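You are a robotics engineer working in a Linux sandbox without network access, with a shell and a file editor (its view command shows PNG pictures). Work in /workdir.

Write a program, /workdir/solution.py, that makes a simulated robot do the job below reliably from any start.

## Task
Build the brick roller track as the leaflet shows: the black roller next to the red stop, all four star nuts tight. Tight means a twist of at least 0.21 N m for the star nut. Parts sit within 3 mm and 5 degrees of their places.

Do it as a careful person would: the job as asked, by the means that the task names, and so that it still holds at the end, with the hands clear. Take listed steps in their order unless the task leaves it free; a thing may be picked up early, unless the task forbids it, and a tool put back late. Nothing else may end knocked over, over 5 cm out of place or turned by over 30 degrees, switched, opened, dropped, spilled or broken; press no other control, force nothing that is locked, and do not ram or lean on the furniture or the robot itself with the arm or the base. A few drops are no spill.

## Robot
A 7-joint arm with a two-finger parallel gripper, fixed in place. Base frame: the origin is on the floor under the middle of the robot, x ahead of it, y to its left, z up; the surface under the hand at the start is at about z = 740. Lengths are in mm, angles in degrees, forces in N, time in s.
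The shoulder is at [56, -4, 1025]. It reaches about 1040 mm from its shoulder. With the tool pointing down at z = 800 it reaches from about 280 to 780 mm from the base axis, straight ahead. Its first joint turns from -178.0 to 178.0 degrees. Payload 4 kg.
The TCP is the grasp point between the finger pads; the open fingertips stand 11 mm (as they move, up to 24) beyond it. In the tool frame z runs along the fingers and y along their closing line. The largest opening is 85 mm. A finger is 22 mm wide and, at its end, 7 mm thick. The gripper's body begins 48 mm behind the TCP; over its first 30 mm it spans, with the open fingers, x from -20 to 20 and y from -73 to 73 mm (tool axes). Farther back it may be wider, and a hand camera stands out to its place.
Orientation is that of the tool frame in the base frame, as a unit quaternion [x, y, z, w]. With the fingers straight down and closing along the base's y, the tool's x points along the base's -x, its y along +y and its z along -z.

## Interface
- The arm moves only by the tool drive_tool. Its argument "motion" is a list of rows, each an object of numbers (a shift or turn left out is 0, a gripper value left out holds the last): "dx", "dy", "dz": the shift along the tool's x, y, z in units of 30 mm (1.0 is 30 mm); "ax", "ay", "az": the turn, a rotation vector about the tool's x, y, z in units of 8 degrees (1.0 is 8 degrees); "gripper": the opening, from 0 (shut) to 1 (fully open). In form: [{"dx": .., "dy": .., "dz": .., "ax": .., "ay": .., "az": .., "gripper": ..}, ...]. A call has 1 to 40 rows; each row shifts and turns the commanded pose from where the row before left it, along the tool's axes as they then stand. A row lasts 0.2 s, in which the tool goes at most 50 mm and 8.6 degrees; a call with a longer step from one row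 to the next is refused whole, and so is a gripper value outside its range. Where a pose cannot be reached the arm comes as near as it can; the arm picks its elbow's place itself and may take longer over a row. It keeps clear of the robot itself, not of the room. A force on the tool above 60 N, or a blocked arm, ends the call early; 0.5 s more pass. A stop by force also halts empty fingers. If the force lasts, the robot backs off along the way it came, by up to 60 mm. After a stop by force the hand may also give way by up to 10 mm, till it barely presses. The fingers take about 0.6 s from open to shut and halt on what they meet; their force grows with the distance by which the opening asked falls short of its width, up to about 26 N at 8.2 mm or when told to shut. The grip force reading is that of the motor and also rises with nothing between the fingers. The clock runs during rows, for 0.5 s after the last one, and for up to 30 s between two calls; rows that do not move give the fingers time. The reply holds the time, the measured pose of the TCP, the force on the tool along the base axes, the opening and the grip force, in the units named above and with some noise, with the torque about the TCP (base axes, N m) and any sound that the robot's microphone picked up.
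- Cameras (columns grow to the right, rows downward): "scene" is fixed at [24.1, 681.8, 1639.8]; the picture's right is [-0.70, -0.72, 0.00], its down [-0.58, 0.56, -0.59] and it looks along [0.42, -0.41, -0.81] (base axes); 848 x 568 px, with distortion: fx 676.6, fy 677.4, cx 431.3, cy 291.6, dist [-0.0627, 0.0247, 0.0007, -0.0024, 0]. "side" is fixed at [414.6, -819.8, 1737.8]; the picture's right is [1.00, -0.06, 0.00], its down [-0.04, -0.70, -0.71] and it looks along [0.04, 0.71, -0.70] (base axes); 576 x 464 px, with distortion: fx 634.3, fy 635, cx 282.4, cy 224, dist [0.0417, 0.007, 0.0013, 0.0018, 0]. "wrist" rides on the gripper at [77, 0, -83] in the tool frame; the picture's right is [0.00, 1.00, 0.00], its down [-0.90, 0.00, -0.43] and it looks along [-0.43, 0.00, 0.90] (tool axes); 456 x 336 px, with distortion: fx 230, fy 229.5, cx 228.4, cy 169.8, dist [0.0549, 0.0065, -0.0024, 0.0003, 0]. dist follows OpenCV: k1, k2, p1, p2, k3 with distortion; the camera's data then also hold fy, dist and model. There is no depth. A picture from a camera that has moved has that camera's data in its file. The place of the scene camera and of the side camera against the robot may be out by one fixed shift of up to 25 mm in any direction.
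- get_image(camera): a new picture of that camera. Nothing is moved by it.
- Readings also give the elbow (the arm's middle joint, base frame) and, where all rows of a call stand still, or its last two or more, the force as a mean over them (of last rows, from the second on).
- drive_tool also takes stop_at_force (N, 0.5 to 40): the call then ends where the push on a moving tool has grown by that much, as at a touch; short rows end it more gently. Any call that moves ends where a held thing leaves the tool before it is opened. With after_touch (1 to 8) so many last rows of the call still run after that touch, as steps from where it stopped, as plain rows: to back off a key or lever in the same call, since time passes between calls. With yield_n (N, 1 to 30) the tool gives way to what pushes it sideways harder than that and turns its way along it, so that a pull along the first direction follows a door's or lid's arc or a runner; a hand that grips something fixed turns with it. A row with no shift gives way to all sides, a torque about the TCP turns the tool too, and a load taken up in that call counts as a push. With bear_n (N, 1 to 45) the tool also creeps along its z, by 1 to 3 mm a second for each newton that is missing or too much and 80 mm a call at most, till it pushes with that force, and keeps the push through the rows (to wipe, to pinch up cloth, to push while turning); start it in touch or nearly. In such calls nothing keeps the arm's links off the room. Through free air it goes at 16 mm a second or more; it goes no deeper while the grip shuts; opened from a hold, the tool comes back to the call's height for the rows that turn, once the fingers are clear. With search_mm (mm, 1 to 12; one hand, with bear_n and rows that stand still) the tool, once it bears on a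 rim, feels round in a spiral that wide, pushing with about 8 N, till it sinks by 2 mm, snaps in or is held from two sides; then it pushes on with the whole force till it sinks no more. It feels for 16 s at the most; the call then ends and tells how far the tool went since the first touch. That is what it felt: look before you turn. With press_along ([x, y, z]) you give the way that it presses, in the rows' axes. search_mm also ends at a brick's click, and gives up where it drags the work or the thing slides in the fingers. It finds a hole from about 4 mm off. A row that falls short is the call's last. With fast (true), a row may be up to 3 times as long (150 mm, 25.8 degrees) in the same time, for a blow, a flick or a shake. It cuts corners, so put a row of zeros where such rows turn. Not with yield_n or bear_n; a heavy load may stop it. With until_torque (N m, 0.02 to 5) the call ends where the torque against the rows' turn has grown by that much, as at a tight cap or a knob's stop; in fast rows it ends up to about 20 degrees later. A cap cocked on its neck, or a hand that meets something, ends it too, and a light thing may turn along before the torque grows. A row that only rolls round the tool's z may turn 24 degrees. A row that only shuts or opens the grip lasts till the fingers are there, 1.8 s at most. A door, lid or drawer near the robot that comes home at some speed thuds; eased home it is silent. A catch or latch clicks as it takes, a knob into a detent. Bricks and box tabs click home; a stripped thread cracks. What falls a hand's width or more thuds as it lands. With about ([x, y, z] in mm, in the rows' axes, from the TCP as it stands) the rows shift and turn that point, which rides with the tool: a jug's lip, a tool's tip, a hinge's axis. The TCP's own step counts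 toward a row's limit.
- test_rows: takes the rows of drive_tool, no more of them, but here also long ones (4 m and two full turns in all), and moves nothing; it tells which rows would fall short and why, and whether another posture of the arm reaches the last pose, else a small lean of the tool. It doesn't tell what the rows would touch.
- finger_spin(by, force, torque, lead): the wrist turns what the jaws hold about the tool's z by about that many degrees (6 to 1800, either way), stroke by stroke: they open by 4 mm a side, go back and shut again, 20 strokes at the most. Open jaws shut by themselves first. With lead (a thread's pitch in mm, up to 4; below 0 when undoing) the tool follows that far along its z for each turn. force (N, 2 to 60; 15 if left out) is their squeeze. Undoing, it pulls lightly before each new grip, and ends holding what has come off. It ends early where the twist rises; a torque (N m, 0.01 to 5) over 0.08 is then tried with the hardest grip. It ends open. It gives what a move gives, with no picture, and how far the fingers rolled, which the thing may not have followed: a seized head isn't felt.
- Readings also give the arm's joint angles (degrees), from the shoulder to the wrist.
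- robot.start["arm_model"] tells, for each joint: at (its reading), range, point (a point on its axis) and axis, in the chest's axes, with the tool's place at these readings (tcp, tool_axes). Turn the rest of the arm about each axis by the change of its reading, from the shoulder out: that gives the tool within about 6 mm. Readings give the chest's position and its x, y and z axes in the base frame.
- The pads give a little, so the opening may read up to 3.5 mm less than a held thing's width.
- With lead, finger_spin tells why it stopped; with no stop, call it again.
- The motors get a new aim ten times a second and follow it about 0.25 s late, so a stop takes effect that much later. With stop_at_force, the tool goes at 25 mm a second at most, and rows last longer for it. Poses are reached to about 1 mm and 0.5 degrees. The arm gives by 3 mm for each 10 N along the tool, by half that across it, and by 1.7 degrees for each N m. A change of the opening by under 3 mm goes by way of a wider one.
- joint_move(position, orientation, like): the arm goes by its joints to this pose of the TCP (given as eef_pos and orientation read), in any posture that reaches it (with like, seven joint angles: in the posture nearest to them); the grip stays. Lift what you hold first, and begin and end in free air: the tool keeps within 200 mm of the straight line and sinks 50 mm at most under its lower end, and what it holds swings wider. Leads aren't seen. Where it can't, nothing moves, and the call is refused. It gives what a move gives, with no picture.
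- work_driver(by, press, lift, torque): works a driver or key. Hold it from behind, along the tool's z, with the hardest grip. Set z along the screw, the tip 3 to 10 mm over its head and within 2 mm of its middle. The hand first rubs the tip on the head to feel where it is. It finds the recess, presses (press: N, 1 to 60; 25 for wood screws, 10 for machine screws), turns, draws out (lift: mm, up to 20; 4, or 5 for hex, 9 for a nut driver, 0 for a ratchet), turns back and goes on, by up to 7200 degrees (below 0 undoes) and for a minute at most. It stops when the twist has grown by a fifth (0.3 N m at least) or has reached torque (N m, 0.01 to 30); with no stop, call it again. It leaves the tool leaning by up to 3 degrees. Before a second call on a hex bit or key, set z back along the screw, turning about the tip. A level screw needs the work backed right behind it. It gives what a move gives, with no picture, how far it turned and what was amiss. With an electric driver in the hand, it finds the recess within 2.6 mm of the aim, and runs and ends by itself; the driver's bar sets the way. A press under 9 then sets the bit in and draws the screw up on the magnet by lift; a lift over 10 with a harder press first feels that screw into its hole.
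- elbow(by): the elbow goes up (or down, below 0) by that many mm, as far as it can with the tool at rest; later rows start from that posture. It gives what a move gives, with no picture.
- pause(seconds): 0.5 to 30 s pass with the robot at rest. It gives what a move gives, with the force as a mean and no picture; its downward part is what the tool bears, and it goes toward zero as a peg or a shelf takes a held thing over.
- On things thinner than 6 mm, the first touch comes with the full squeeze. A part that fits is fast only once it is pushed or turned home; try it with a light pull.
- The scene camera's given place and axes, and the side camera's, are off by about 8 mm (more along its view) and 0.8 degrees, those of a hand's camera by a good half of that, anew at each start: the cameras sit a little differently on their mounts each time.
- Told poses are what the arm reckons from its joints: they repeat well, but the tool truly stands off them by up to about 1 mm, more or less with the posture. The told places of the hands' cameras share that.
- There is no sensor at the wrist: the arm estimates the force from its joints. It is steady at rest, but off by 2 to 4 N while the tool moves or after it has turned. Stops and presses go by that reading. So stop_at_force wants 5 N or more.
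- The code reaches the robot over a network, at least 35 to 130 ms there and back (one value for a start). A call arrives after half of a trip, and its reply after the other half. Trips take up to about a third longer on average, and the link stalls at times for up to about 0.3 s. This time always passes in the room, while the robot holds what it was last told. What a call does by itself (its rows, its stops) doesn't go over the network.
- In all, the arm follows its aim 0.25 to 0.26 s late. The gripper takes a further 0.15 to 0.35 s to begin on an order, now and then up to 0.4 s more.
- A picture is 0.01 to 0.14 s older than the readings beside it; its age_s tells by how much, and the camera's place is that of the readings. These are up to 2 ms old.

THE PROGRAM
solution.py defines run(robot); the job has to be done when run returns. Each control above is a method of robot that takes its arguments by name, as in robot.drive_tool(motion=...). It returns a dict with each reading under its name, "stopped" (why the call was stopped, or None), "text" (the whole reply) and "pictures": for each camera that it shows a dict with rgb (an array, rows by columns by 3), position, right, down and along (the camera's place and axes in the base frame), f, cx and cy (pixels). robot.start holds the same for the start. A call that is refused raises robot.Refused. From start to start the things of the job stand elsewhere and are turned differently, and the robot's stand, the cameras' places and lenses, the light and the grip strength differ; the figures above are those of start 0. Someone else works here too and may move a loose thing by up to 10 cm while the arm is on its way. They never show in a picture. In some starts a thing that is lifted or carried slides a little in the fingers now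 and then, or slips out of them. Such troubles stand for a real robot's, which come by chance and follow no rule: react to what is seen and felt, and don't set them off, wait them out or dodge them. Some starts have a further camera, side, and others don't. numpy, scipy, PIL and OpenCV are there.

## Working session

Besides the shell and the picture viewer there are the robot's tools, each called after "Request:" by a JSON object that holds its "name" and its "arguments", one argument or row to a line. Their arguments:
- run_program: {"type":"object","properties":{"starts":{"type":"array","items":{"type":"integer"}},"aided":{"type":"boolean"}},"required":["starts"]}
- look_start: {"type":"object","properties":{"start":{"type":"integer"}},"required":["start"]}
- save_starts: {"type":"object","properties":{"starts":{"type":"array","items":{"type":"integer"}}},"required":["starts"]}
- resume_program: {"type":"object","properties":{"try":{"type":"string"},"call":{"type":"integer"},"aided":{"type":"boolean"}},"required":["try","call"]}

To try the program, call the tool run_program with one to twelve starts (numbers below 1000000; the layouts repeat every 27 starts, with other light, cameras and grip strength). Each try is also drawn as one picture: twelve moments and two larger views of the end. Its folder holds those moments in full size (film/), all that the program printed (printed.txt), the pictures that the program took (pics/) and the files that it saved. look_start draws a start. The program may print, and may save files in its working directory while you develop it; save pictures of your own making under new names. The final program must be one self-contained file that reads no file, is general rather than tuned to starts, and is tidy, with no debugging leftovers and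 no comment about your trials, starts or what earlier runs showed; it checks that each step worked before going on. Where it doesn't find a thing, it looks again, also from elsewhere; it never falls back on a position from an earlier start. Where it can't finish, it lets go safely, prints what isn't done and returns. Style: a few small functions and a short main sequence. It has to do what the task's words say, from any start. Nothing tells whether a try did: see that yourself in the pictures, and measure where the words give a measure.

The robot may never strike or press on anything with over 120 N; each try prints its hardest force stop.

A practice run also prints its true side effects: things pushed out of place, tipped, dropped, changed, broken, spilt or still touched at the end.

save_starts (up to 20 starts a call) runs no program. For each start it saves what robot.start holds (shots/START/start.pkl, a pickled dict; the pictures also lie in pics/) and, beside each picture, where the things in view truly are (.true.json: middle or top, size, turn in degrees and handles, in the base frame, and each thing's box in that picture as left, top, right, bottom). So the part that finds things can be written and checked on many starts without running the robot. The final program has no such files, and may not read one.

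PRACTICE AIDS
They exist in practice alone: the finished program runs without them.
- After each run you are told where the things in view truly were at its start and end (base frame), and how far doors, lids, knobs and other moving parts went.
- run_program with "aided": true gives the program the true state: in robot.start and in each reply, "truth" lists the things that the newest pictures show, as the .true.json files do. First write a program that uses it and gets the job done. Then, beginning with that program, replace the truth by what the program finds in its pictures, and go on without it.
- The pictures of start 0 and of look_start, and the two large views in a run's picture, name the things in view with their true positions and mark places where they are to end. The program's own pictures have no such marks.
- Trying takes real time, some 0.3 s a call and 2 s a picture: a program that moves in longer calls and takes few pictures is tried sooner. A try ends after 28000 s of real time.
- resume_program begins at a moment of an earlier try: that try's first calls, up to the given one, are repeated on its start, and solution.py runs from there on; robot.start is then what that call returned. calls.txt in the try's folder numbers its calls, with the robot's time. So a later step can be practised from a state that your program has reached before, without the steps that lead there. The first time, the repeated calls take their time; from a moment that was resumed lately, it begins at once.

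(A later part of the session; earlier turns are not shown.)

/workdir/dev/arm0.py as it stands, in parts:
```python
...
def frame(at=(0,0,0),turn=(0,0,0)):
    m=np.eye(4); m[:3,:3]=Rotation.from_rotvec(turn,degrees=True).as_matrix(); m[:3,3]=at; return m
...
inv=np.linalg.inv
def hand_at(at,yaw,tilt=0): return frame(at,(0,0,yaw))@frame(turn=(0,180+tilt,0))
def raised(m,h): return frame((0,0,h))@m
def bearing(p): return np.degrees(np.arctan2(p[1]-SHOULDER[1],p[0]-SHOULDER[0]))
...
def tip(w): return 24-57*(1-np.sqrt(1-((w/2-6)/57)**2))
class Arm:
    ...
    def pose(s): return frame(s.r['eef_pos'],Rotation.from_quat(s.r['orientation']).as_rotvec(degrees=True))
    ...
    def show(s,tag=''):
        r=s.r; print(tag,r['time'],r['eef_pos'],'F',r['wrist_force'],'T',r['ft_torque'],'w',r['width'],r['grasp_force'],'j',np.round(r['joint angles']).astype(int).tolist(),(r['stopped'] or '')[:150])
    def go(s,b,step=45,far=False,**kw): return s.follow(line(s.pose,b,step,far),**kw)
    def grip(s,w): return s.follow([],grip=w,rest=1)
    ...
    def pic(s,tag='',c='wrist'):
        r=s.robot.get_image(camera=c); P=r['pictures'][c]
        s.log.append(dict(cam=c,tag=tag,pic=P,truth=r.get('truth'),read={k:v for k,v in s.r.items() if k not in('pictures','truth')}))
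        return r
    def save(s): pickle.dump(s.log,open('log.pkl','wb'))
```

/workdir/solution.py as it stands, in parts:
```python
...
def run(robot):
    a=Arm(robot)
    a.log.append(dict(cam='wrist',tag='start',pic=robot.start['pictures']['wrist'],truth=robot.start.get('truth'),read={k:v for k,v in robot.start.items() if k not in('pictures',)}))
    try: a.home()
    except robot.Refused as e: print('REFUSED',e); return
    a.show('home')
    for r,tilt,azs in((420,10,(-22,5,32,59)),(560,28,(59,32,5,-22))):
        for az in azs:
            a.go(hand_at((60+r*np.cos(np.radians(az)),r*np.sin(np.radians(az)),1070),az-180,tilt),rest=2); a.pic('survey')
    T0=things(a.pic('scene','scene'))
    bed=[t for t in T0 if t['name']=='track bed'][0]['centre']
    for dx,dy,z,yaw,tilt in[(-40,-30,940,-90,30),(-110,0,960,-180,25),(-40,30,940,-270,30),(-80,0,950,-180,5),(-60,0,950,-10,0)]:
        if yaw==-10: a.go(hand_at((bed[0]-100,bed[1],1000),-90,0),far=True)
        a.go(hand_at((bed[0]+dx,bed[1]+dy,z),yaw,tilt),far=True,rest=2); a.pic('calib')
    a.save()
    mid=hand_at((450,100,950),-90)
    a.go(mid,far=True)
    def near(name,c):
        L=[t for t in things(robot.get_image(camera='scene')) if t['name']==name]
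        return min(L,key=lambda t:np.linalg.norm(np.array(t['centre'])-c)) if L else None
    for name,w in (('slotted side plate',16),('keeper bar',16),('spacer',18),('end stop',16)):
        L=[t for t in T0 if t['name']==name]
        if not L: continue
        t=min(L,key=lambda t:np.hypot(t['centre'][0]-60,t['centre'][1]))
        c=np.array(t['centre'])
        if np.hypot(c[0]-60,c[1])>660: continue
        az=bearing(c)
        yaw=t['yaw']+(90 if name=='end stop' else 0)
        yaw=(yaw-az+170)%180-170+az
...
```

Request:
{"name": "run_program", "arguments": {
  "starts": [0,2,3,4,5,6,7,8,9,10,11,12],
  "aided": true
}}

```text
start 0: the program ran to its end; ended at 155 s after 151 calls; force stops 0; side effects: none; picture: runs/010_start0/film.png
truly, at the start (base frame, mm): track bed middle [578.0, 250.0, 791.0], turned -90.0 degrees; slotted side plate middle [518.0, 489.0, 760.0], turned -1.0 degrees; keeper bar middle [545.0, 537.0, 745.0], turned -2.0 degrees; guide rail middle [519.0, 590.0, 747.0], turned 0.0 degrees; slotted side plate middle [494.0, 35.0, 760.0], turned -2.0 degrees; keeper bar middle [491.0, -34.0, 745.0], turned -3.0 degrees; guide rail middle [541.0, -90.0, 747.0], turned -3.0 degrees; steel roller middle [405.0, 251.0, 759.0], turned -90.0 degrees; steel roller middle [405.0, 199.0, 759.0], turned -90.0 degrees; steel roller middle [405.0, 147.0, 759.0], turned -90.0 degrees; steel roller middle [405.0, 354.0, 759.0], turned -90.0 degrees; brake roller middle [405.0, 303.0, 759.0], turned -90.0 degrees; end stop middle [438.0, 91.0, 775.0], turned -101.0 degrees; spacer middle [719.0, 633.0, 750.0], turned -98.0 degrees; spacer middle [334.0, 89.0, 750.0], turned 170.0 degrees; spacer middle [435.0, 660.0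, 750.0], turned 53.0 degrees
truly, at the end (base frame, mm): track bed middle [578.0, 250.0, 791.0], turned -90.0 degrees; slotted side plate middle [518.0, 489.0, 760.0], turned -1.0 degrees; keeper bar middle [545.0, 537.0, 745.0], turned -2.0 degrees; guide rail middle [519.0, 590.0, 747.0], turned 0.0 degrees; slotted side plate middle [494.0, 34.0, 760.0], turned -2.0 degrees; keeper bar middle [491.0, -34.0, 745.0], turned -3.0 degrees; guide rail middle [541.0, -90.0, 747.0], turned -3.0 degrees; steel roller middle [405.0, 251.0, 759.0], turned -90.0 degrees; steel roller middle [405.0, 199.0, 759.0], turned -90.0 degrees; steel roller middle [405.0, 147.0, 759.0], turned -90.0 degrees; steel roller middle [405.0, 354.0, 759.0], turned -90.0 degrees; brake roller middle [405.0, 303.0, 759.0], turned -90.0 degrees; end stop middle [438.0, 91.0, 775.0], turned -101.0 degrees; spacer middle [719.0, 633.0, 750.0], turned -98.0 degrees; spacer middle [334.0, 89.0, 750.0], turned 169.0 degrees; spacer middle [435.0, 660.0, 750.0], turned 53.0 degrees
home 8.5 [449.4, 0.0, 1080.0] F [-0.2, -2.5, 0.9] T [0.67, -0.01, -0.22] w 85.2 0.1 j [-11, 4, -11, 97, 1, 69, -1]

start 2: the program ran to its end; ended at 164 s after 151 calls; force stops 0; side effects: none; picture: runs/010_start2/film.png
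truly, at the start (base frame, mm): track bed middle [628.0, 200.0, 791.0], turned -90.0 degrees; slotted side plate middle [554.0, 419.0, 760.0], turned 0.0 degrees; keeper bar middle [553.0, 465.0, 745.0], turned 0.0 degrees; guide rail middle [523.0, 529.0, 747.0], turned 179.0 degrees; slotted side plate middle [552.0, -31.0, 760.0], turned 4.0 degrees; keeper bar middle [571.0, -80.0, 745.0], turned 2.0 degrees; guide rail middle [535.0, -135.0, 747.0], turned 3.0 degrees; steel roller middle [455.0, 201.0, 759.0], turned -90.0 degrees; steel roller middle [455.0, 149.0, 759.0], turned -90.0 degrees; steel roller middle [455.0, 97.0, 759.0], turned -90.0 degrees; steel roller middle [455.0, 304.0, 759.0], turned -90.0 degrees; brake roller middle [455.0, 253.0, 759.0], turned -90.0 degrees; end stop middle [421.0, 28.0, 775.0], turned -75.0 degrees; spacer middle [447.0, 360.0, 750.0], turned 104.0 degrees; spacer middle [513.0, -185.0, 750.0], turned -85.0 degrees; spacer middle [719.0, 593.0, 750.0], turned -7.0 degrees
truly, at the end (base frame, mm): track bed middle [628.0, 200.0, 791.0], turned -90.0 degrees; slotted side plate middle [554.0, 419.0, 760.0], turned 0.0 degrees; keeper bar middle [553.0, 465.0, 745.0], turned 0.0 degrees; guide rail middle [523.0, 529.0, 747.0], turned 179.0 degrees; slotted side plate middle [552.0, -31.0, 760.0], turned 4.0 degrees; keeper bar middle [571.0, -79.0, 745.0], turned 2.0 degrees; guide rail middle [535.0, -135.0, 747.0], turned 3.0 degrees; steel roller middle [455.0, 201.0, 759.0], turned -90.0 degrees; steel roller middle [455.0, 149.0, 759.0], turned -90.0 degrees; steel roller middle [455.0, 97.0, 759.0], turned -90.0 degrees; steel roller middle [455.0, 304.0, 759.0], turned -90.0 degrees; brake roller middle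 [455.0, 253.0, 759.0], turned -90.0 degrees; end stop middle [421.0, 28.0, 775.0], turned -75.0 degrees; spacer middle [447.0, 360.0, 750.0], turned 104.0 degrees; spacer middle [512.0, -185.0, 750.0], turned -86.0 degrees; spacer middle [719.0, 593.0, 750.0], turned -7.0 degrees
home 9.0 [449.6, -0.2, 1080.0] F [1.2, -0.6, -2.5] T [0.37, -0.58, 0.32] w 85.3 0.1 j [-9, 4, -10, 97, 1, 69, -1]

start 3: the program ran to its end; ended at 157 s after 151 calls; force stops 0; side effects: none; picture: runs/010_start3/film.png
truly, at the start (base frame, mm): track bed middle [620.0, 272.0, 791.0], turned -91.0 degrees; slotted side plate middle [548.0, 525.0, 760.0], turned 0.0 degrees; keeper bar middle [601.0, 566.0, 745.0], turned 0.0 degrees; guide rail middle [446.0, 742.0, 747.0], turned -99.0 degrees; slotted side plate middle [668.0, -130.0, 760.0], turned 178.0 degrees; keeper bar middle [570.0, 17.0, 745.0], turned -3.0 degrees; guide rail middle [551.0, -33.0, 747.0], turned 0.0 degrees; steel roller middle [455.0, 301.0, 759.0], turned -90.0 degrees; steel roller middle [455.0, 249.0, 759.0], turned -90.0 degrees; steel roller middle [455.0, 197.0, 759.0], turned -90.0 degrees; steel roller middle [455.0, 404.0, 759.0], turned -90.0 degrees; brake roller middle [455.0, 353.0, 759.0], turned -90.0 degrees; end stop middle [418.0, 133.0, 775.0], turned -96.0 degrees; spacer middle [595.0, 722.0, 750.0], turned -144.0 degrees; spacer middle [406.0, 80.0, 750.0], turned 81.0 degrees; spacer middle [499.0, 473.0, 750.0], turned 160.0 degrees
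truly, at the end (base frame, mm): track bed middle [620.0, 272.0, 791.0], turned -91.0 degrees; slotted side plate middle [548.0, 525.0, 760.0], turned 0.0 degrees; keeper bar middle [601.0, 566.0, 745.0], turned 0.0 degrees; guide rail middle [446.0, 742.0, 747.0], turned -99.0 degrees; slotted side plate middle [667.0, -129.0, 760.0], turned 178.0 degrees; keeper bar middle [569.0, 17.0, 745.0], turned -3.0 degrees; guide rail middle [551.0, -33.0, 747.0], turned 0.0 degrees; steel roller middle [455.0, 301.0, 759.0], turned -90.0 degrees; steel roller middle [455.0, 249.0, 759.0], turned -90.0 degrees; steel roller middle [455.0, 197.0, 759.0], turned -90.0 degrees; steel roller middle [455.0, 404.0, 759.0], turned -90.0 degrees; brake roller middle [455.0, 353.0, 759.0], turned -90.0 degrees; end stop middle [419.0, 133.0, 775.0], turned -96.0 degrees; spacer middle [595.0, 722.0, 750.0], turned -144.0 degrees; spacer middle [407.0, 80.0, 750.0], turned 81.0 degrees; spacer middle [499.0, 473.0, 750.0], turned 160.0 degrees
home 8.7 [449.8, -0.0, 1079.7] F [5.8, -2.2, -3.0] T [0.4, 0.94, -0.32] w 85.1 0.0 j [0, 4, 0, 97, 0, 69, 0]

start 4: the program ran to its end; ended at 170 s after 151 calls; force stops 0; side effects: none; picture: runs/010_start4/film.png
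truly, at the start (base frame, mm): track bed middle [622.0, 142.0, 791.0], turned -89.0 degrees; slotted side plate middle [548.0, 369.0, 760.0], turned 7.0 degrees; keeper bar middle [559.0, 424.0, 745.0], turned 0.0 degrees; guide rail middle [634.0, 473.0, 747.0], turned 179.0 degrees; slotted side plate middle [554.0, -76.0, 760.0], turned 2.0 degrees; keeper bar middle [544.0, -120.0, 745.0], turned -1.0 degrees; guide rail middle [362.0, -260.0, 747.0], turned -89.0 degrees; steel roller middle [455.0, 151.0, 759.0], turned -90.0 degrees; steel roller middle [455.0, 99.0, 759.0], turned -90.0 degrees; steel roller middle [455.0, 47.0, 759.0], turned -90.0 degrees; steel roller middle [455.0, 254.0, 759.0], turned -90.0 degrees; brake roller middle [455.0, 203.0, 759.0], turned -90.0 degrees; end stop middle [448.0, -12.0, 775.0], turned -98.0 degrees; spacer middle [554.0, 624.0, 750.0], turned 156.0 degrees; spacer middle [668.0, -262.0, 750.0], turned 8.0 degrees; spacer middle [416.0, 461.0, 750.0], turned -172.0 degrees
truly, at the end (base frame, mm): track bed middle [622.0, 142.0, 791.0], turned -89.0 degrees; slotted side plate middle [548.0, 369.0, 760.0], turned 7.0 degrees; keeper bar middle [559.0, 424.0, 745.0], turned 0.0 degrees; guide rail middle [634.0, 473.0, 747.0], turned 179.0 degrees; slotted side plate middle [558.0, -84.0, 760.0], turned 0.0 degrees; keeper bar middle [544.0, -120.0, 745.0], turned -1.0 degrees; guide rail middle [362.0, -260.0, 747.0], turned -89.0 degrees; steel roller middle [455.0, 151.0, 759.0], turned -90.0 degrees; steel roller middle [455.0, 99.0, 759.0], turned -90.0 degrees; steel roller middle [455.0, 47.0, 759.0], turned -90.0 degrees; steel roller middle [455.0, 254.0, 759.0], turned -90.0 degrees; brake roller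 middle [455.0, 203.0, 759.0], turned -90.0 degrees; end stop middle [448.0, -12.0, 775.0], turned -98.0 degrees; spacer middle [554.0, 624.0, 750.0], turned 156.0 degrees; spacer middle [668.0, -262.0, 750.0], turned 8.0 degrees; spacer middle [416.0, 461.0, 750.0], turned -149.0 degrees
home 10.1 [449.9, -0.3, 1080.3] F [-3.3, -1.6, 2.6] T [0.1, -0.55, -0.66] w 85.1 0.1 j [-3, 4, -3, 97, 0, 69, 0] 
 67.9 [556.7, -75.9, 828.0] F [1.4, 0.6, 1.7] T [0.06, 0.09, -0.01] w 0.0 21.2 j [6, 41, 24, 94, -21, 49, 28] stopped in row 1: the held thing left the tool; the commanded pose is now the measured one
SLIP slotted side plate [[3, 7, 64, -2, 0, 0], [0, 8, 68, -2, 0, 0], [46, 90, 169, -2, 0, 0], [-35, -74, 174, -2, 0, 0], [3, 8, 154, -2, 0, 0], [4, 9, 84, -2, 0, 0]]
SLIP spacer [[0, 0, 17, 0, 0, 18], [0, -1, 17, 0, 0, 18], [0, 0, 16, 0, 0, 18], [1, 0, 17, 22, 0, 17], [0, -1, 16, 22, 0, 17], [0, 0, 16, 22, 1, 17]]

start 5: the program ran to its end; ended at 166 s after 151 calls; force stops 0; side effects: none; picture: runs/010_start5/film.png
truly, at the start (base frame, mm): track bed middle [624.0, 260.0, 791.0], turned -90.0 degrees; slotted side plate middle [547.0, 458.0, 760.0], turned 0.0 degrees; keeper bar middle [533.0, 530.0, 745.0], turned -1.0 degrees; guide rail middle [549.0, 576.0, 747.0], turned -2.0 degrees; slotted side plate middle [549.0, 31.0, 760.0], turned 5.0 degrees; keeper bar middle [568.0, -23.0, 745.0], turned 3.0 degrees; guide rail middle [678.0, -86.0, 747.0], turned -1.0 degrees; steel roller middle [455.0, 251.0, 759.0], turned -90.0 degrees; steel roller middle [455.0, 199.0, 759.0], turned -90.0 degrees; steel roller middle [455.0, 147.0, 759.0], turned -90.0 degrees; steel roller middle [455.0, 353.0, 759.0], turned -90.0 degrees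; brake roller middle [455.0, 303.0, 759.0], turned -90.0 degrees; end stop middle [441.0, 82.0, 775.0], turned -100.0 degrees; spacer middle [533.0, 691.0, 750.0], turned -3.0 degrees; spacer middle [561.0, -151.0, 750.0], turned 52.0 degrees; spacer middle [355.0, 439.0, 750.0], turned 73.0 degrees
truly, at the end (base frame, mm): track bed middle [624.0, 260.0, 791.0], turned -90.0 degrees; slotted side plate middle [547.0, 458.0, 760.0], turned 0.0 degrees; keeper bar middle [533.0, 530.0, 745.0], turned -1.0 degrees; guide rail middle [549.0, 576.0, 747.0], turned -2.0 degrees; slotted side plate middle [549.0, 32.0, 760.0], turned 5.0 degrees; keeper bar middle [569.0, -23.0, 745.0], turned 3.0 degrees; guide rail middle [678.0, -86.0, 747.0], turned -1.0 degrees; steel roller middle [455.0, 251.0, 759.0], turned -90.0 degrees; steel roller middle [455.0, 199.0, 759.0], turned -90.0 degrees; steel roller middle [455.0, 147.0, 759.0], turned -90.0 degrees; steel roller middle [455.0, 353.0, 759.0], turned -90.0 degrees; brake roller middle [455.0, 303.0, 759.0], turned -90.0 degrees; end stop middle [441.0, 82.0, 775.0], turned -100.0 degrees; spacer middle [533.0, 691.0, 750.0], turned -3.0 degrees; spacer middle [562.0, -152.0, 750.0], turned 51.0 degrees; spacer middle [355.0, 439.0, 750.0], turned 73.0 degrees
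home 8.0 [450.4, -0.0, 1080.1] F [-2.7, -0.9, -0.4] T [0.15, -0.84, -0.41] w 85.2 0.1 j [1, 4, 1, 97, 0, 69, 0]

start 6: the program ran to its end; ended at 165 s after 151 calls; force stops 0; side effects: none; picture: runs/010_start6/film.png
truly, at the start (base frame, mm): track bed middle [625.0, 275.0, 791.0], turned -89.0 degrees; slotted side plate middle [545.0, 486.0, 760.0], turned 2.0 degrees; keeper bar middle [554.0, 531.0, 745.0], turned 4.0 degrees; guide rail middle [548.0, 575.0, 747.0], turned 0.0 degrees; slotted side plate middle [528.0, 11.0, 760.0], turned 4.0 degrees; keeper bar middle [600.0, -41.0, 745.0], turned 178.0 degrees; guide rail middle [616.0, -175.0, 747.0], turned -3.0 degrees; steel roller middle [455.0, 251.0, 759.0], turned -90.0 degrees; steel roller middle [455.0, 199.0, 759.0], turned -90.0 degrees; steel roller middle [455.0, 147.0, 759.0], turned -90.0 degrees; steel roller middle [455.0, 354.0, 759.0], turned -90.0 degrees; brake roller middle [455.0, 303.0, 759.0], turned -90.0 degrees; end stop middle [450.0, 57.0, 775.0], turned -96.0 degrees; spacer middle [549.0, 704.0, 750.0], turned -174.0 degrees; spacer middle [614.0, -127.0, 750.0], turned 64.0 degrees; spacer middle [386.0, 436.0, 750.0], turned 139.0 degrees
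truly, at the end (base frame, mm): track bed middle [625.0, 275.0, 791.0], turned -89.0 degrees; slotted side plate middle [545.0, 486.0, 760.0], turned 2.0 degrees; keeper bar middle [554.0, 531.0, 745.0], turned 4.0 degrees; guide rail middle [548.0, 575.0, 747.0], turned 0.0 degrees; slotted side plate middle [528.0, 11.0, 760.0], turned 4.0 degrees; keeper bar middle [600.0, -41.0, 745.0], turned 178.0 degrees; guide rail middle [616.0, -175.0, 747.0], turned -3.0 degrees; steel roller middle [455.0, 251.0, 759.0], turned -90.0 degrees; steel roller middle [455.0, 199.0, 759.0], turned -90.0 degrees; steel roller middle [455.0, 147.0, 759.0], turned -90.0 degrees; steel roller middle [455.0, 354.0, 759.0], turned -90.0 degrees; brake roller middle [455.0, 303.0, 759.0], turned -90.0 degrees; end stop middle [449.0, 56.0, 775.0], turned -96.0 degrees; spacer middle [549.0, 704.0, 750.0], turned -174.0 degrees; spacer middle [614.0, -127.0, 750.0], turned 64.0 degrees; spacer middle [386.0, 435.0, 750.0], turned 139.0 degrees
home 10.3 [449.8, 0.1, 1079.7] F [0.2, -6.8, 4.7] T [0.61, -0.06, 0.0] w 85.2 0.1 j [2, 4, 2, 97, 0, 69, 1] 
SLIP keeper bar [[0, 0, 22, 0, 0, 16], [1, 1, 25, 0, 0, 16], [1, 0, 25, 0, 0, 16], [0, 1, 24, 0, 0, 16], [0, 1, 25, 0, 0, 16], [1, 0, 24, 0, 0, 16]]

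start 7: the program ran to its end; ended at 165 s after 151 calls; force stops 0; side effects: none; picture: runs/010_start7/film.png
truly, at the start (base frame, mm): track bed middle [669.0, 186.0, 791.0], turned -91.0 degrees; slotted side plate middle [610.0, 436.0, 760.0], turned -180.0 degrees; keeper bar middle [593.0, 470.0, 745.0], turned 0.0 degrees; guide rail middle [626.0, 518.0, 747.0], turned -4.0 degrees; slotted side plate middle [573.0, -34.0, 760.0], turned 3.0 degrees; keeper bar middle [598.0, -75.0, 745.0], turned 0.0 degrees; guide rail middle [612.0, -276.0, 747.0], turned -3.0 degrees; steel roller middle [505.0, 201.0, 759.0], turned -90.0 degrees; steel roller middle [505.0, 149.0, 759.0], turned -90.0 degrees; steel roller middle [505.0, 97.0, 759.0], turned -90.0 degrees; steel roller middle [505.0, 304.0, 759.0], turned -90.0 degrees; brake roller middle [505.0, 253.0, 759.0], turned -90.0 degrees; end stop middle [472.0, 22.0, 775.0], turned -112.0 degrees; spacer middle [564.0, 368.0, 750.0], turned 170.0 degrees; spacer middle [623.0, -157.0, 750.0], turned 91.0 degrees; spacer middle [758.0, 599.0, 750.0], turned 58.0 degrees
truly, at the end (base frame, mm): track bed middle [669.0, 186.0, 791.0], turned -91.0 degrees; slotted side plate middle [610.0, 436.0, 760.0], turned -180.0 degrees; keeper bar middle [593.0, 470.0, 745.0], turned 0.0 degrees; guide rail middle [626.0, 518.0, 747.0], turned -4.0 degrees; slotted side plate middle [573.0, -34.0, 760.0], turned 3.0 degrees; keeper bar middle [598.0, -75.0, 745.0], turned 0.0 degrees; guide rail middle [612.0, -276.0, 747.0], turned -3.0 degrees; steel roller middle [505.0, 201.0, 759.0], turned -90.0 degrees; steel roller middle [505.0, 149.0, 759.0], turned -90.0 degrees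; steel roller middle [505.0, 97.0, 759.0], turned -90.0 degrees; steel roller middle [505.0, 304.0, 759.0], turned -90.0 degrees; brake roller middle [505.0, 253.0, 759.0], turned -90.0 degrees; end stop middle [473.0, 22.0, 775.0], turned -112.0 degrees; spacer middle [564.0, 368.0, 750.0], turned 170.0 degrees; spacer middle [623.0, -157.0, 750.0], turned 91.0 degrees; spacer middle [758.0, 599.0, 750.0], turned 58.0 degrees
home 10.3 [449.7, -0.3, 1080.5] F [1.8, 0.6, 2.2] T [0.05, 0.36, -0.01] w 85.2 0.1 j [-4, 4, -4, 97, 0, 69, 0]

start 8: the program ran to its end; ended at 159 s after 151 calls; force stops 0; side effects: none; picture: runs/010_start8/film.png
truly, at the start (base frame, mm): track bed middle [570.0, 179.0, 791.0], turned -91.0 degrees; slotted side plate middle [504.0, 424.0, 760.0], turned -2.0 degrees; keeper bar middle [503.0, 684.0, 745.0], turned 173.0 degrees; guide rail middle [498.0, 525.0, 747.0], turned 0.0 degrees; slotted side plate middle [481.0, -36.0, 760.0], turned 0.0 degrees; keeper bar middle [499.0, -83.0, 745.0], turned -3.0 degrees; guide rail middle [586.0, -130.0, 747.0], turned 1.0 degrees; steel roller middle [405.0, 201.0, 759.0], turned -90.0 degrees; steel roller middle [405.0, 149.0, 759.0], turned -90.0 degrees; steel roller middle [405.0, 97.0, 759.0], turned -90.0 degrees; steel roller middle [405.0, 304.0, 759.0], turned -90.0 degrees; brake roller middle [405.0, 253.0, 759.0], turned -90.0 degrees; end stop middle [407.0, 41.0, 775.0], turned -98.0 degrees; spacer middle [550.0, 484.0, 750.0], turned -58.0 degrees; spacer middle [334.0, 9.0, 750.0], turned -83.0 degrees; spacer middle [403.0, 487.0, 750.0], turned 49.0 degrees
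truly, at the end (base frame, mm): track bed middle [570.0, 179.0, 791.0], turned -91.0 degrees; slotted side plate middle [504.0, 424.0, 760.0], turned -2.0 degrees; keeper bar middle [503.0, 684.0, 745.0], turned 173.0 degrees; guide rail middle [498.0, 525.0, 747.0], turned 0.0 degrees; slotted side plate middle [481.0, -34.0, 760.0], turned 0.0 degrees; keeper bar middle [499.0, -82.0, 745.0], turned -3.0 degrees; guide rail middle [586.0, -130.0, 747.0], turned 1.0 degrees; steel roller middle [405.0, 201.0, 759.0], turned -90.0 degrees; steel roller middle [405.0, 149.0, 759.0], turned -90.0 degrees; steel roller middle [405.0, 97.0, 759.0], turned -90.0 degrees; steel roller middle [405.0, 304.0, 759.0], turned -90.0 degrees; brake roller middle [405.0, 253.0, 759.0], turned -90.0 degrees; end stop middle [407.0, 41.0, 775.0], turned -98.0 degrees; spacer middle [334.0, 9.0, 750.0], turned -83.0 degrees; spacer middle [403.0, 487.0, 750.0], turned 49.0 degrees; spacer middle [415.0, -323.0, 750.0], turned -155.0 degrees
home 9.5 [449.7, 0.1, 1079.9] F [-1.1, 0.0, 0.6] T [0.43, 0.13, -0.25] w 85.2 0.0 j [-11, 4, -12, 97, 1, 69, -1]

start 9: the program ran to its end; ended at 153 s after 151 calls; force stops 0; side effects: none; picture: runs/010_start9/film.png
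truly, at the start (base frame, mm): track bed middle [569.0, 172.0, 791.0], turned -90.0 degrees; slotted side plate middle [475.0, 416.0, 760.0], turned -9.0 degrees; keeper bar middle [498.0, 475.0, 745.0], turned 0.0 degrees; guide rail middle [466.0, 522.0, 747.0], turned -5.0 degrees; slotted side plate middle [476.0, -34.0, 760.0], turned 1.0 degrees; keeper bar middle [591.0, -78.0, 745.0], turned -3.0 degrees; guide rail middle [555.0, -155.0, 747.0], turned -6.0 degrees; steel roller middle [405.0, 201.0, 759.0], turned -90.0 degrees; steel roller middle [405.0, 149.0, 759.0], turned -90.0 degrees; steel roller middle [405.0, 97.0, 759.0], turned -90.0 degrees; steel roller middle [405.0, 304.0, 759.0], turned -90.0 degrees; brake roller middle [405.0, 253.0, 759.0], turned -90.0 degrees; end stop middle [421.0, 40.0, 775.0], turned -84.0 degrees; spacer middle [494.0, 614.0, 750.0], turned -100.0 degrees; spacer middle [333.0, 25.0, 750.0], turned 14.0 degrees; spacer middle [433.0, 713.0, 750.0], turned -170.0 degrees
truly, at the end (base frame, mm): track bed middle [569.0, 172.0, 791.0], turned -90.0 degrees; slotted side plate middle [475.0, 416.0, 760.0], turned -9.0 degrees; keeper bar middle [498.0, 475.0, 745.0], turned 0.0 degrees; guide rail middle [466.0, 522.0, 747.0], turned -5.0 degrees; slotted side plate middle [476.0, -36.0, 760.0], turned 1.0 degrees; keeper bar middle [591.0, -79.0, 745.0], turned -3.0 degrees; guide rail middle [555.0, -155.0, 747.0], turned -6.0 degrees; steel roller middle [405.0, 201.0, 759.0], turned -90.0 degrees; steel roller middle [405.0, 149.0, 759.0], turned -90.0 degrees; steel roller middle [405.0, 97.0, 759.0], turned -90.0 degrees; steel roller middle [405.0, 304.0, 759.0], turned -90.0 degrees; brake roller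 middle [405.0, 253.0, 759.0], turned -90.0 degrees; end stop middle [421.0, 39.0, 775.0], turned -84.0 degrees; spacer middle [494.0, 614.0, 750.0], turned -100.0 degrees; spacer middle [334.0, 25.0, 750.0], turned 14.0 degrees; spacer middle [433.0, 713.0, 750.0], turned -170.0 degrees
home 8.9 [449.7, 0.3, 1080.3] F [-5.0, 2.4, -1.3] T [-0.28, -0.66, -0.22] w 85.3 0.1 j [-7, 4, -7, 97, 1, 69, -1]

start 10: the program ran to its end; ended at 139 s after 125 calls; force stops 0; side effects: none; picture: runs/010_start10/film.png
truly, at the start (base frame, mm): track bed middle [572.0, 286.0, 791.0], turned -90.0 degrees; slotted side plate middle [452.0, 501.0, 760.0], turned 175.0 degrees; keeper bar middle [515.0, 575.0, 745.0], turned -5.0 degrees; guide rail middle [607.0, 666.0, 747.0], turned 5.0 degrees; slotted side plate middle [485.0, 70.0, 760.0], turned -1.0 degrees; keeper bar middle [513.0, 25.0, 745.0], turned -1.0 degrees; guide rail middle [550.0, -17.0, 747.0], turned 1.0 degrees; steel roller middle [405.0, 301.0, 759.0], turned -90.0 degrees; steel roller middle [405.0, 249.0, 759.0], turned -90.0 degrees; steel roller middle [405.0, 197.0, 759.0], turned -90.0 degrees; steel roller middle [405.0, 404.0, 759.0], turned -90.0 degrees; brake roller middle [405.0, 353.0, 759.0], turned -90.0 degrees; end stop middle [401.0, 134.0, 775.0], turned -102.0 degrees; spacer middle [301.0, 372.0, 750.0], turned -60.0 degrees; spacer middle [321.0, -24.0, 750.0], turned -180.0 degrees; spacer middle [428.0, 694.0, 750.0], turned -145.0 degrees
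truly, at the end (base frame, mm): track bed middle [572.0, 286.0, 791.0], turned -90.0 degrees; slotted side plate middle [452.0, 501.0, 760.0], turned 175.0 degrees; keeper bar middle [515.0, 575.0, 745.0], turned -5.0 degrees; guide rail middle [607.0, 666.0, 747.0], turned 5.0 degrees; slotted side plate middle [482.0, 108.0, 753.0], turned 1.0 degrees; keeper bar middle [513.0, 24.0, 745.0], turned -1.0 degrees; guide rail middle [550.0, -17.0, 747.0], turned 1.0 degrees; steel roller middle [405.0, 301.0, 759.0], turned -90.0 degrees; steel roller middle [405.0, 249.0, 759.0], turned -90.0 degrees; steel roller middle [405.0, 197.0, 759.0], turned -90.0 degrees; steel roller middle [405.0, 404.0, 759.0], turned -90.0 degrees; brake roller middle [405.0, 353.0, 759.0], turned -90.0 degrees; end stop middle [401.0, 155.0, 775.0], turned -105.0 degrees; spacer middle [301.0, 372.0, 750.0], turned -60.0 degrees; spacer middle [322.0, -24.0, 750.0], turned -180.0 degrees; spacer middle [428.0, 694.0, 750.0], turned -145.0 degrees
home 8.5 [450.4, 0.4, 1080.2] F [0.9, -1.5, -1.4] T [0.31, -0.05, 0.14] w 85.2 0.1 j [-11, 4, -12, 97, 1, 69, -1] 
 72.6 [484.9, 69.6, 913.5] F [-1.3, 0.0, -0.4] T [-0.07, -0.33, -0.21] w 0.0 16.4 j [-6, 27, -22, 100, 12, 55, 158] stopped in row 1: the held thing left the tool; the commanded pose is now the measured one
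SLIP slotted side plate [[-1, 0, 24, 0, 1, 16], [0, 0, 24, 0, 1, 16], [0, 1, 24, 0, 1, 16], [0, 1, 23, 0, 1, 16], [4, 38, 161, 2, 75, 0], [4, 39, 160, 2, 75, 0]]
MOVED end stop 120.0 [401. 134. 775.] -102.0 ([401.0, 155.0, 775.0], -105.0)

start 11: the program ran to its end; ended at 156 s after 151 calls; force stops 0; side effects: none; picture: runs/010_start11/film.png
truly, at the start (base frame, mm): track bed middle [577.0, 299.0, 791.0], turned -90.0 degrees; slotted side plate middle [518.0, 564.0, 760.0], turned 10.0 degrees; keeper bar middle [486.0, 682.0, 745.0], turned 0.0 degrees; guide rail middle [511.0, 642.0, 747.0], turned 1.0 degrees; slotted side plate middle [497.0, 68.0, 760.0], turned 0.0 degrees; keeper bar middle [575.0, 23.0, 745.0], turned -2.0 degrees; guide rail middle [598.0, -40.0, 747.0], turned -8.0 degrees; steel roller middle [405.0, 301.0, 759.0], turned -90.0 degrees; steel roller middle [405.0, 249.0, 759.0], turned -90.0 degrees; steel roller middle [405.0, 197.0, 759.0], turned -90.0 degrees; steel roller middle [405.0, 404.0, 759.0], turned -90.0 degrees; brake roller middle [405.0, 353.0, 759.0], turned -90.0 degrees; end stop middle [434.0, 128.0, 775.0], turned -115.0 degrees; spacer middle [489.0, 754.0, 750.0], turned -11.0 degrees; spacer middle [455.0, -106.0, 750.0], turned 114.0 degrees; spacer middle [398.0, 476.0, 750.0], turned 96.0 degrees
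truly, at the end (base frame, mm): track bed middle [577.0, 299.0, 791.0], turned -90.0 degrees; slotted side plate middle [518.0, 564.0, 760.0], turned 10.0 degrees; keeper bar middle [486.0, 682.0, 745.0], turned 0.0 degrees; guide rail middle [511.0, 642.0, 747.0], turned 1.0 degrees; slotted side plate middle [497.0, 68.0, 760.0], turned 0.0 degrees; keeper bar middle [575.0, 23.0, 745.0], turned -2.0 degrees; guide rail middle [598.0, -40.0, 747.0], turned -8.0 degrees; steel roller middle [405.0, 301.0, 759.0], turned -90.0 degrees; steel roller middle [405.0, 249.0, 759.0], turned -90.0 degrees; steel roller middle [405.0, 197.0, 759.0], turned -90.0 degrees; steel roller middle [405.0, 404.0, 759.0], turned -90.0 degrees; brake roller middle [405.0, 353.0, 759.0], turned -90.0 degrees; end stop middle [433.0, 128.0, 775.0], turned -115.0 degrees; spacer middle [489.0, 754.0, 750.0], turned -11.0 degrees; spacer middle [456.0, -105.0, 750.0], turned 113.0 degrees; spacer middle [398.0, 476.0, 750.0], turned 96.0 degrees
home 9.8 [450.3, 0.0, 1080.1] F [0.3, 1.1, 1.5] T [-0.32, -0.03, 0.09] w 85.3 0.0 j [2, 4, 2, 97, 0, 69, 1]

start 12: the program ran to its end; ended at 157 s after 151 calls; force stops 0; side effects: none; picture: runs/010_start12/film.png
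truly, at the start (base frame, mm): track bed middle [673.0, 272.0, 791.0], turned -92.0 degrees; slotted side plate middle [586.0, 472.0, 760.0], turned -1.0 degrees; keeper bar middle [567.0, 528.0, 745.0], turned 6.0 degrees; guide rail middle [668.0, 601.0, 747.0], turned -6.0 degrees; slotted side plate middle [572.0, 27.0, 760.0], turned 0.0 degrees; keeper bar middle [603.0, -32.0, 745.0], turned 1.0 degrees; guide rail middle [586.0, -80.0, 747.0], turned -2.0 degrees; steel roller middle [505.0, 251.0, 759.0], turned -90.0 degrees; steel roller middle [505.0, 199.0, 759.0], turned -90.0 degrees; steel roller middle [505.0, 147.0, 759.0], turned -90.0 degrees; steel roller middle [505.0, 354.0, 759.0], turned -90.0 degrees; brake roller middle [505.0, 303.0, 759.0], turned -90.0 degrees; end stop middle [545.0, 77.0, 775.0], turned -95.0 degrees; spacer middle [434.0, 618.0, 750.0], turned -162.0 degrees; spacer middle [440.0, 90.0, 750.0], turned 146.0 degrees; spacer middle [481.0, 595.0, 750.0], turned -87.0 degrees
truly, at the end (base frame, mm): track bed middle [673.0, 272.0, 791.0], turned -92.0 degrees; slotted side plate middle [586.0, 472.0, 760.0], turned -1.0 degrees; keeper bar middle [567.0, 528.0, 745.0], turned 6.0 degrees; guide rail middle [668.0, 601.0, 747.0], turned -6.0 degrees; slotted side plate middle [571.0, 27.0, 760.0], turned 0.0 degrees; keeper bar middle [602.0, -31.0, 745.0], turned 2.0 degrees; guide rail middle [586.0, -80.0, 747.0], turned -2.0 degrees; steel roller middle [505.0, 251.0, 759.0], turned -90.0 degrees; steel roller middle [505.0, 199.0, 759.0], turned -90.0 degrees; steel roller middle [505.0, 147.0, 759.0], turned -90.0 degrees; steel roller middle [505.0, 354.0, 759.0], turned -90.0 degrees; brake roller middle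 [505.0, 303.0, 759.0], turned -90.0 degrees; end stop middle [545.0, 76.0, 775.0], turned -95.0 degrees; spacer middle [434.0, 618.0, 750.0], turned -162.0 degrees; spacer middle [440.0, 90.0, 750.0], turned 145.0 degrees; spacer middle [481.0, 595.0, 750.0], turned -87.0 degrees
home 8.6 [449.9, -0.5, 1080.3] F [1.8, -5.3, 1.2] T [0.68, 0.07, 0.39] w 85.2 0.0 j [1, 4, 1, 98, 0, 69, 1] 
 89.8 [605.5, -32.3, 812.5] F [-0.1, -0.6, 2.7] T [0.11, -0.06, 0.01] w 0.0 29.0 j [-20, 49, -29, 83, 26, 54, 165] stopped in row 1: the held thing left the tool; the commanded pose is now the measured one
SLIP keeper bar [[1, 0, 62, 1, 0, 0], [4, 0, 67, 1, 0, 0], [-41, -81, 167, 1, 0, 0], [38, 83, 171, 1, 0, 0], [1, -1, 152, 1, 0, 0], [1, 0, 82, 1, 0, 0]]
```

```bash
cd /workdir; python - <<'E'
s=open('solution.py').read()
i=s.index("    for name,w in (")
s=s[:i]+'''    names=[('keeper bar',16),('guide rail',18),('end stop',16),('spacer',18)]
    where={n:min([t for t in T0 if t['name']==n],key=lambda t:np.hypot(t['centre'][0]-60,t['centre'][1]))['centre'] for n,w in names}
    for rep in range(16):
        name,w=names[rep//4]
        t=near(name,where[name])
        if t is None: continue
        c=np.array(t['centre']); where[name]=c
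        if np.hypot(c[0]-60,c[1])>660 or t['tilt']>3: continue
        az=bearing(c)
        yaw=t['yaw']+(90 if name=='end stop' else 0)
        yaw=(yaw-az+170)%180-170+az
        top=t['foot_top_z'][1]; z=max(743,top-20)+tip(w)
        H=hand_at((c[0],c[1],z),yaw)
        if rep%4==0: a.go(raised(a.pose,930-a.pose[2,3])); a.go(raised(H,930-z),far=True)
        a.go(raised(H,top+30-z),rest=2,grip=w+14)
        t2=near(name,c)
        if t2 is None or np.linalg.norm(np.array(t2['centre'])-c)>1.5:
            print('MOVED',rep,name,c,t['yaw'],t2 and (t2['centre'],t2['yaw'])); continue
        if not a.go(H,step=15,stop_at_force=15): a.show('stopped '+name); continue
        a.grip(0); t0=a.r['time']
        out=[]
        for k,dp in enumerate([(0,0,50),(-60,0,110),(0,0,50)]):
            if not a.go(frame(dp)@H,rest=4,step=15): print('DROP',rep,name,k,round(a.r['time']-t0,1)); break
            t2=near(name,a.pose[:3,3])
            if t2: out.append(np.r_[(inv(a.pose)@np.r_[t2['centre'],1])[:3],(t2['yaw']-t['yaw']+90)%180-90,t2['tilt'],a.r['width']])
        out=np.array(out)
        if len(out) and (np.ptp(out,axis=0).max()>2.2 or abs(out[0,0])>3 or out[0,4]>1 or abs(out[0,2]-z+c[2])>2.5): print('SLIP',rep,name,round(z-c[2]),out.round().astype(int).tolist()); a.pic('slip')
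        if a.r['width']>5: a.go(H,step=15,stop_at_force=10)
        a.grip(w+14); a.go(raised(H,top+30-z))
    a.save()
'''
s=s.replace("    a.show('home')\n","")
open('solution.py','w').write(s)
E
```

```text
(no output)
```

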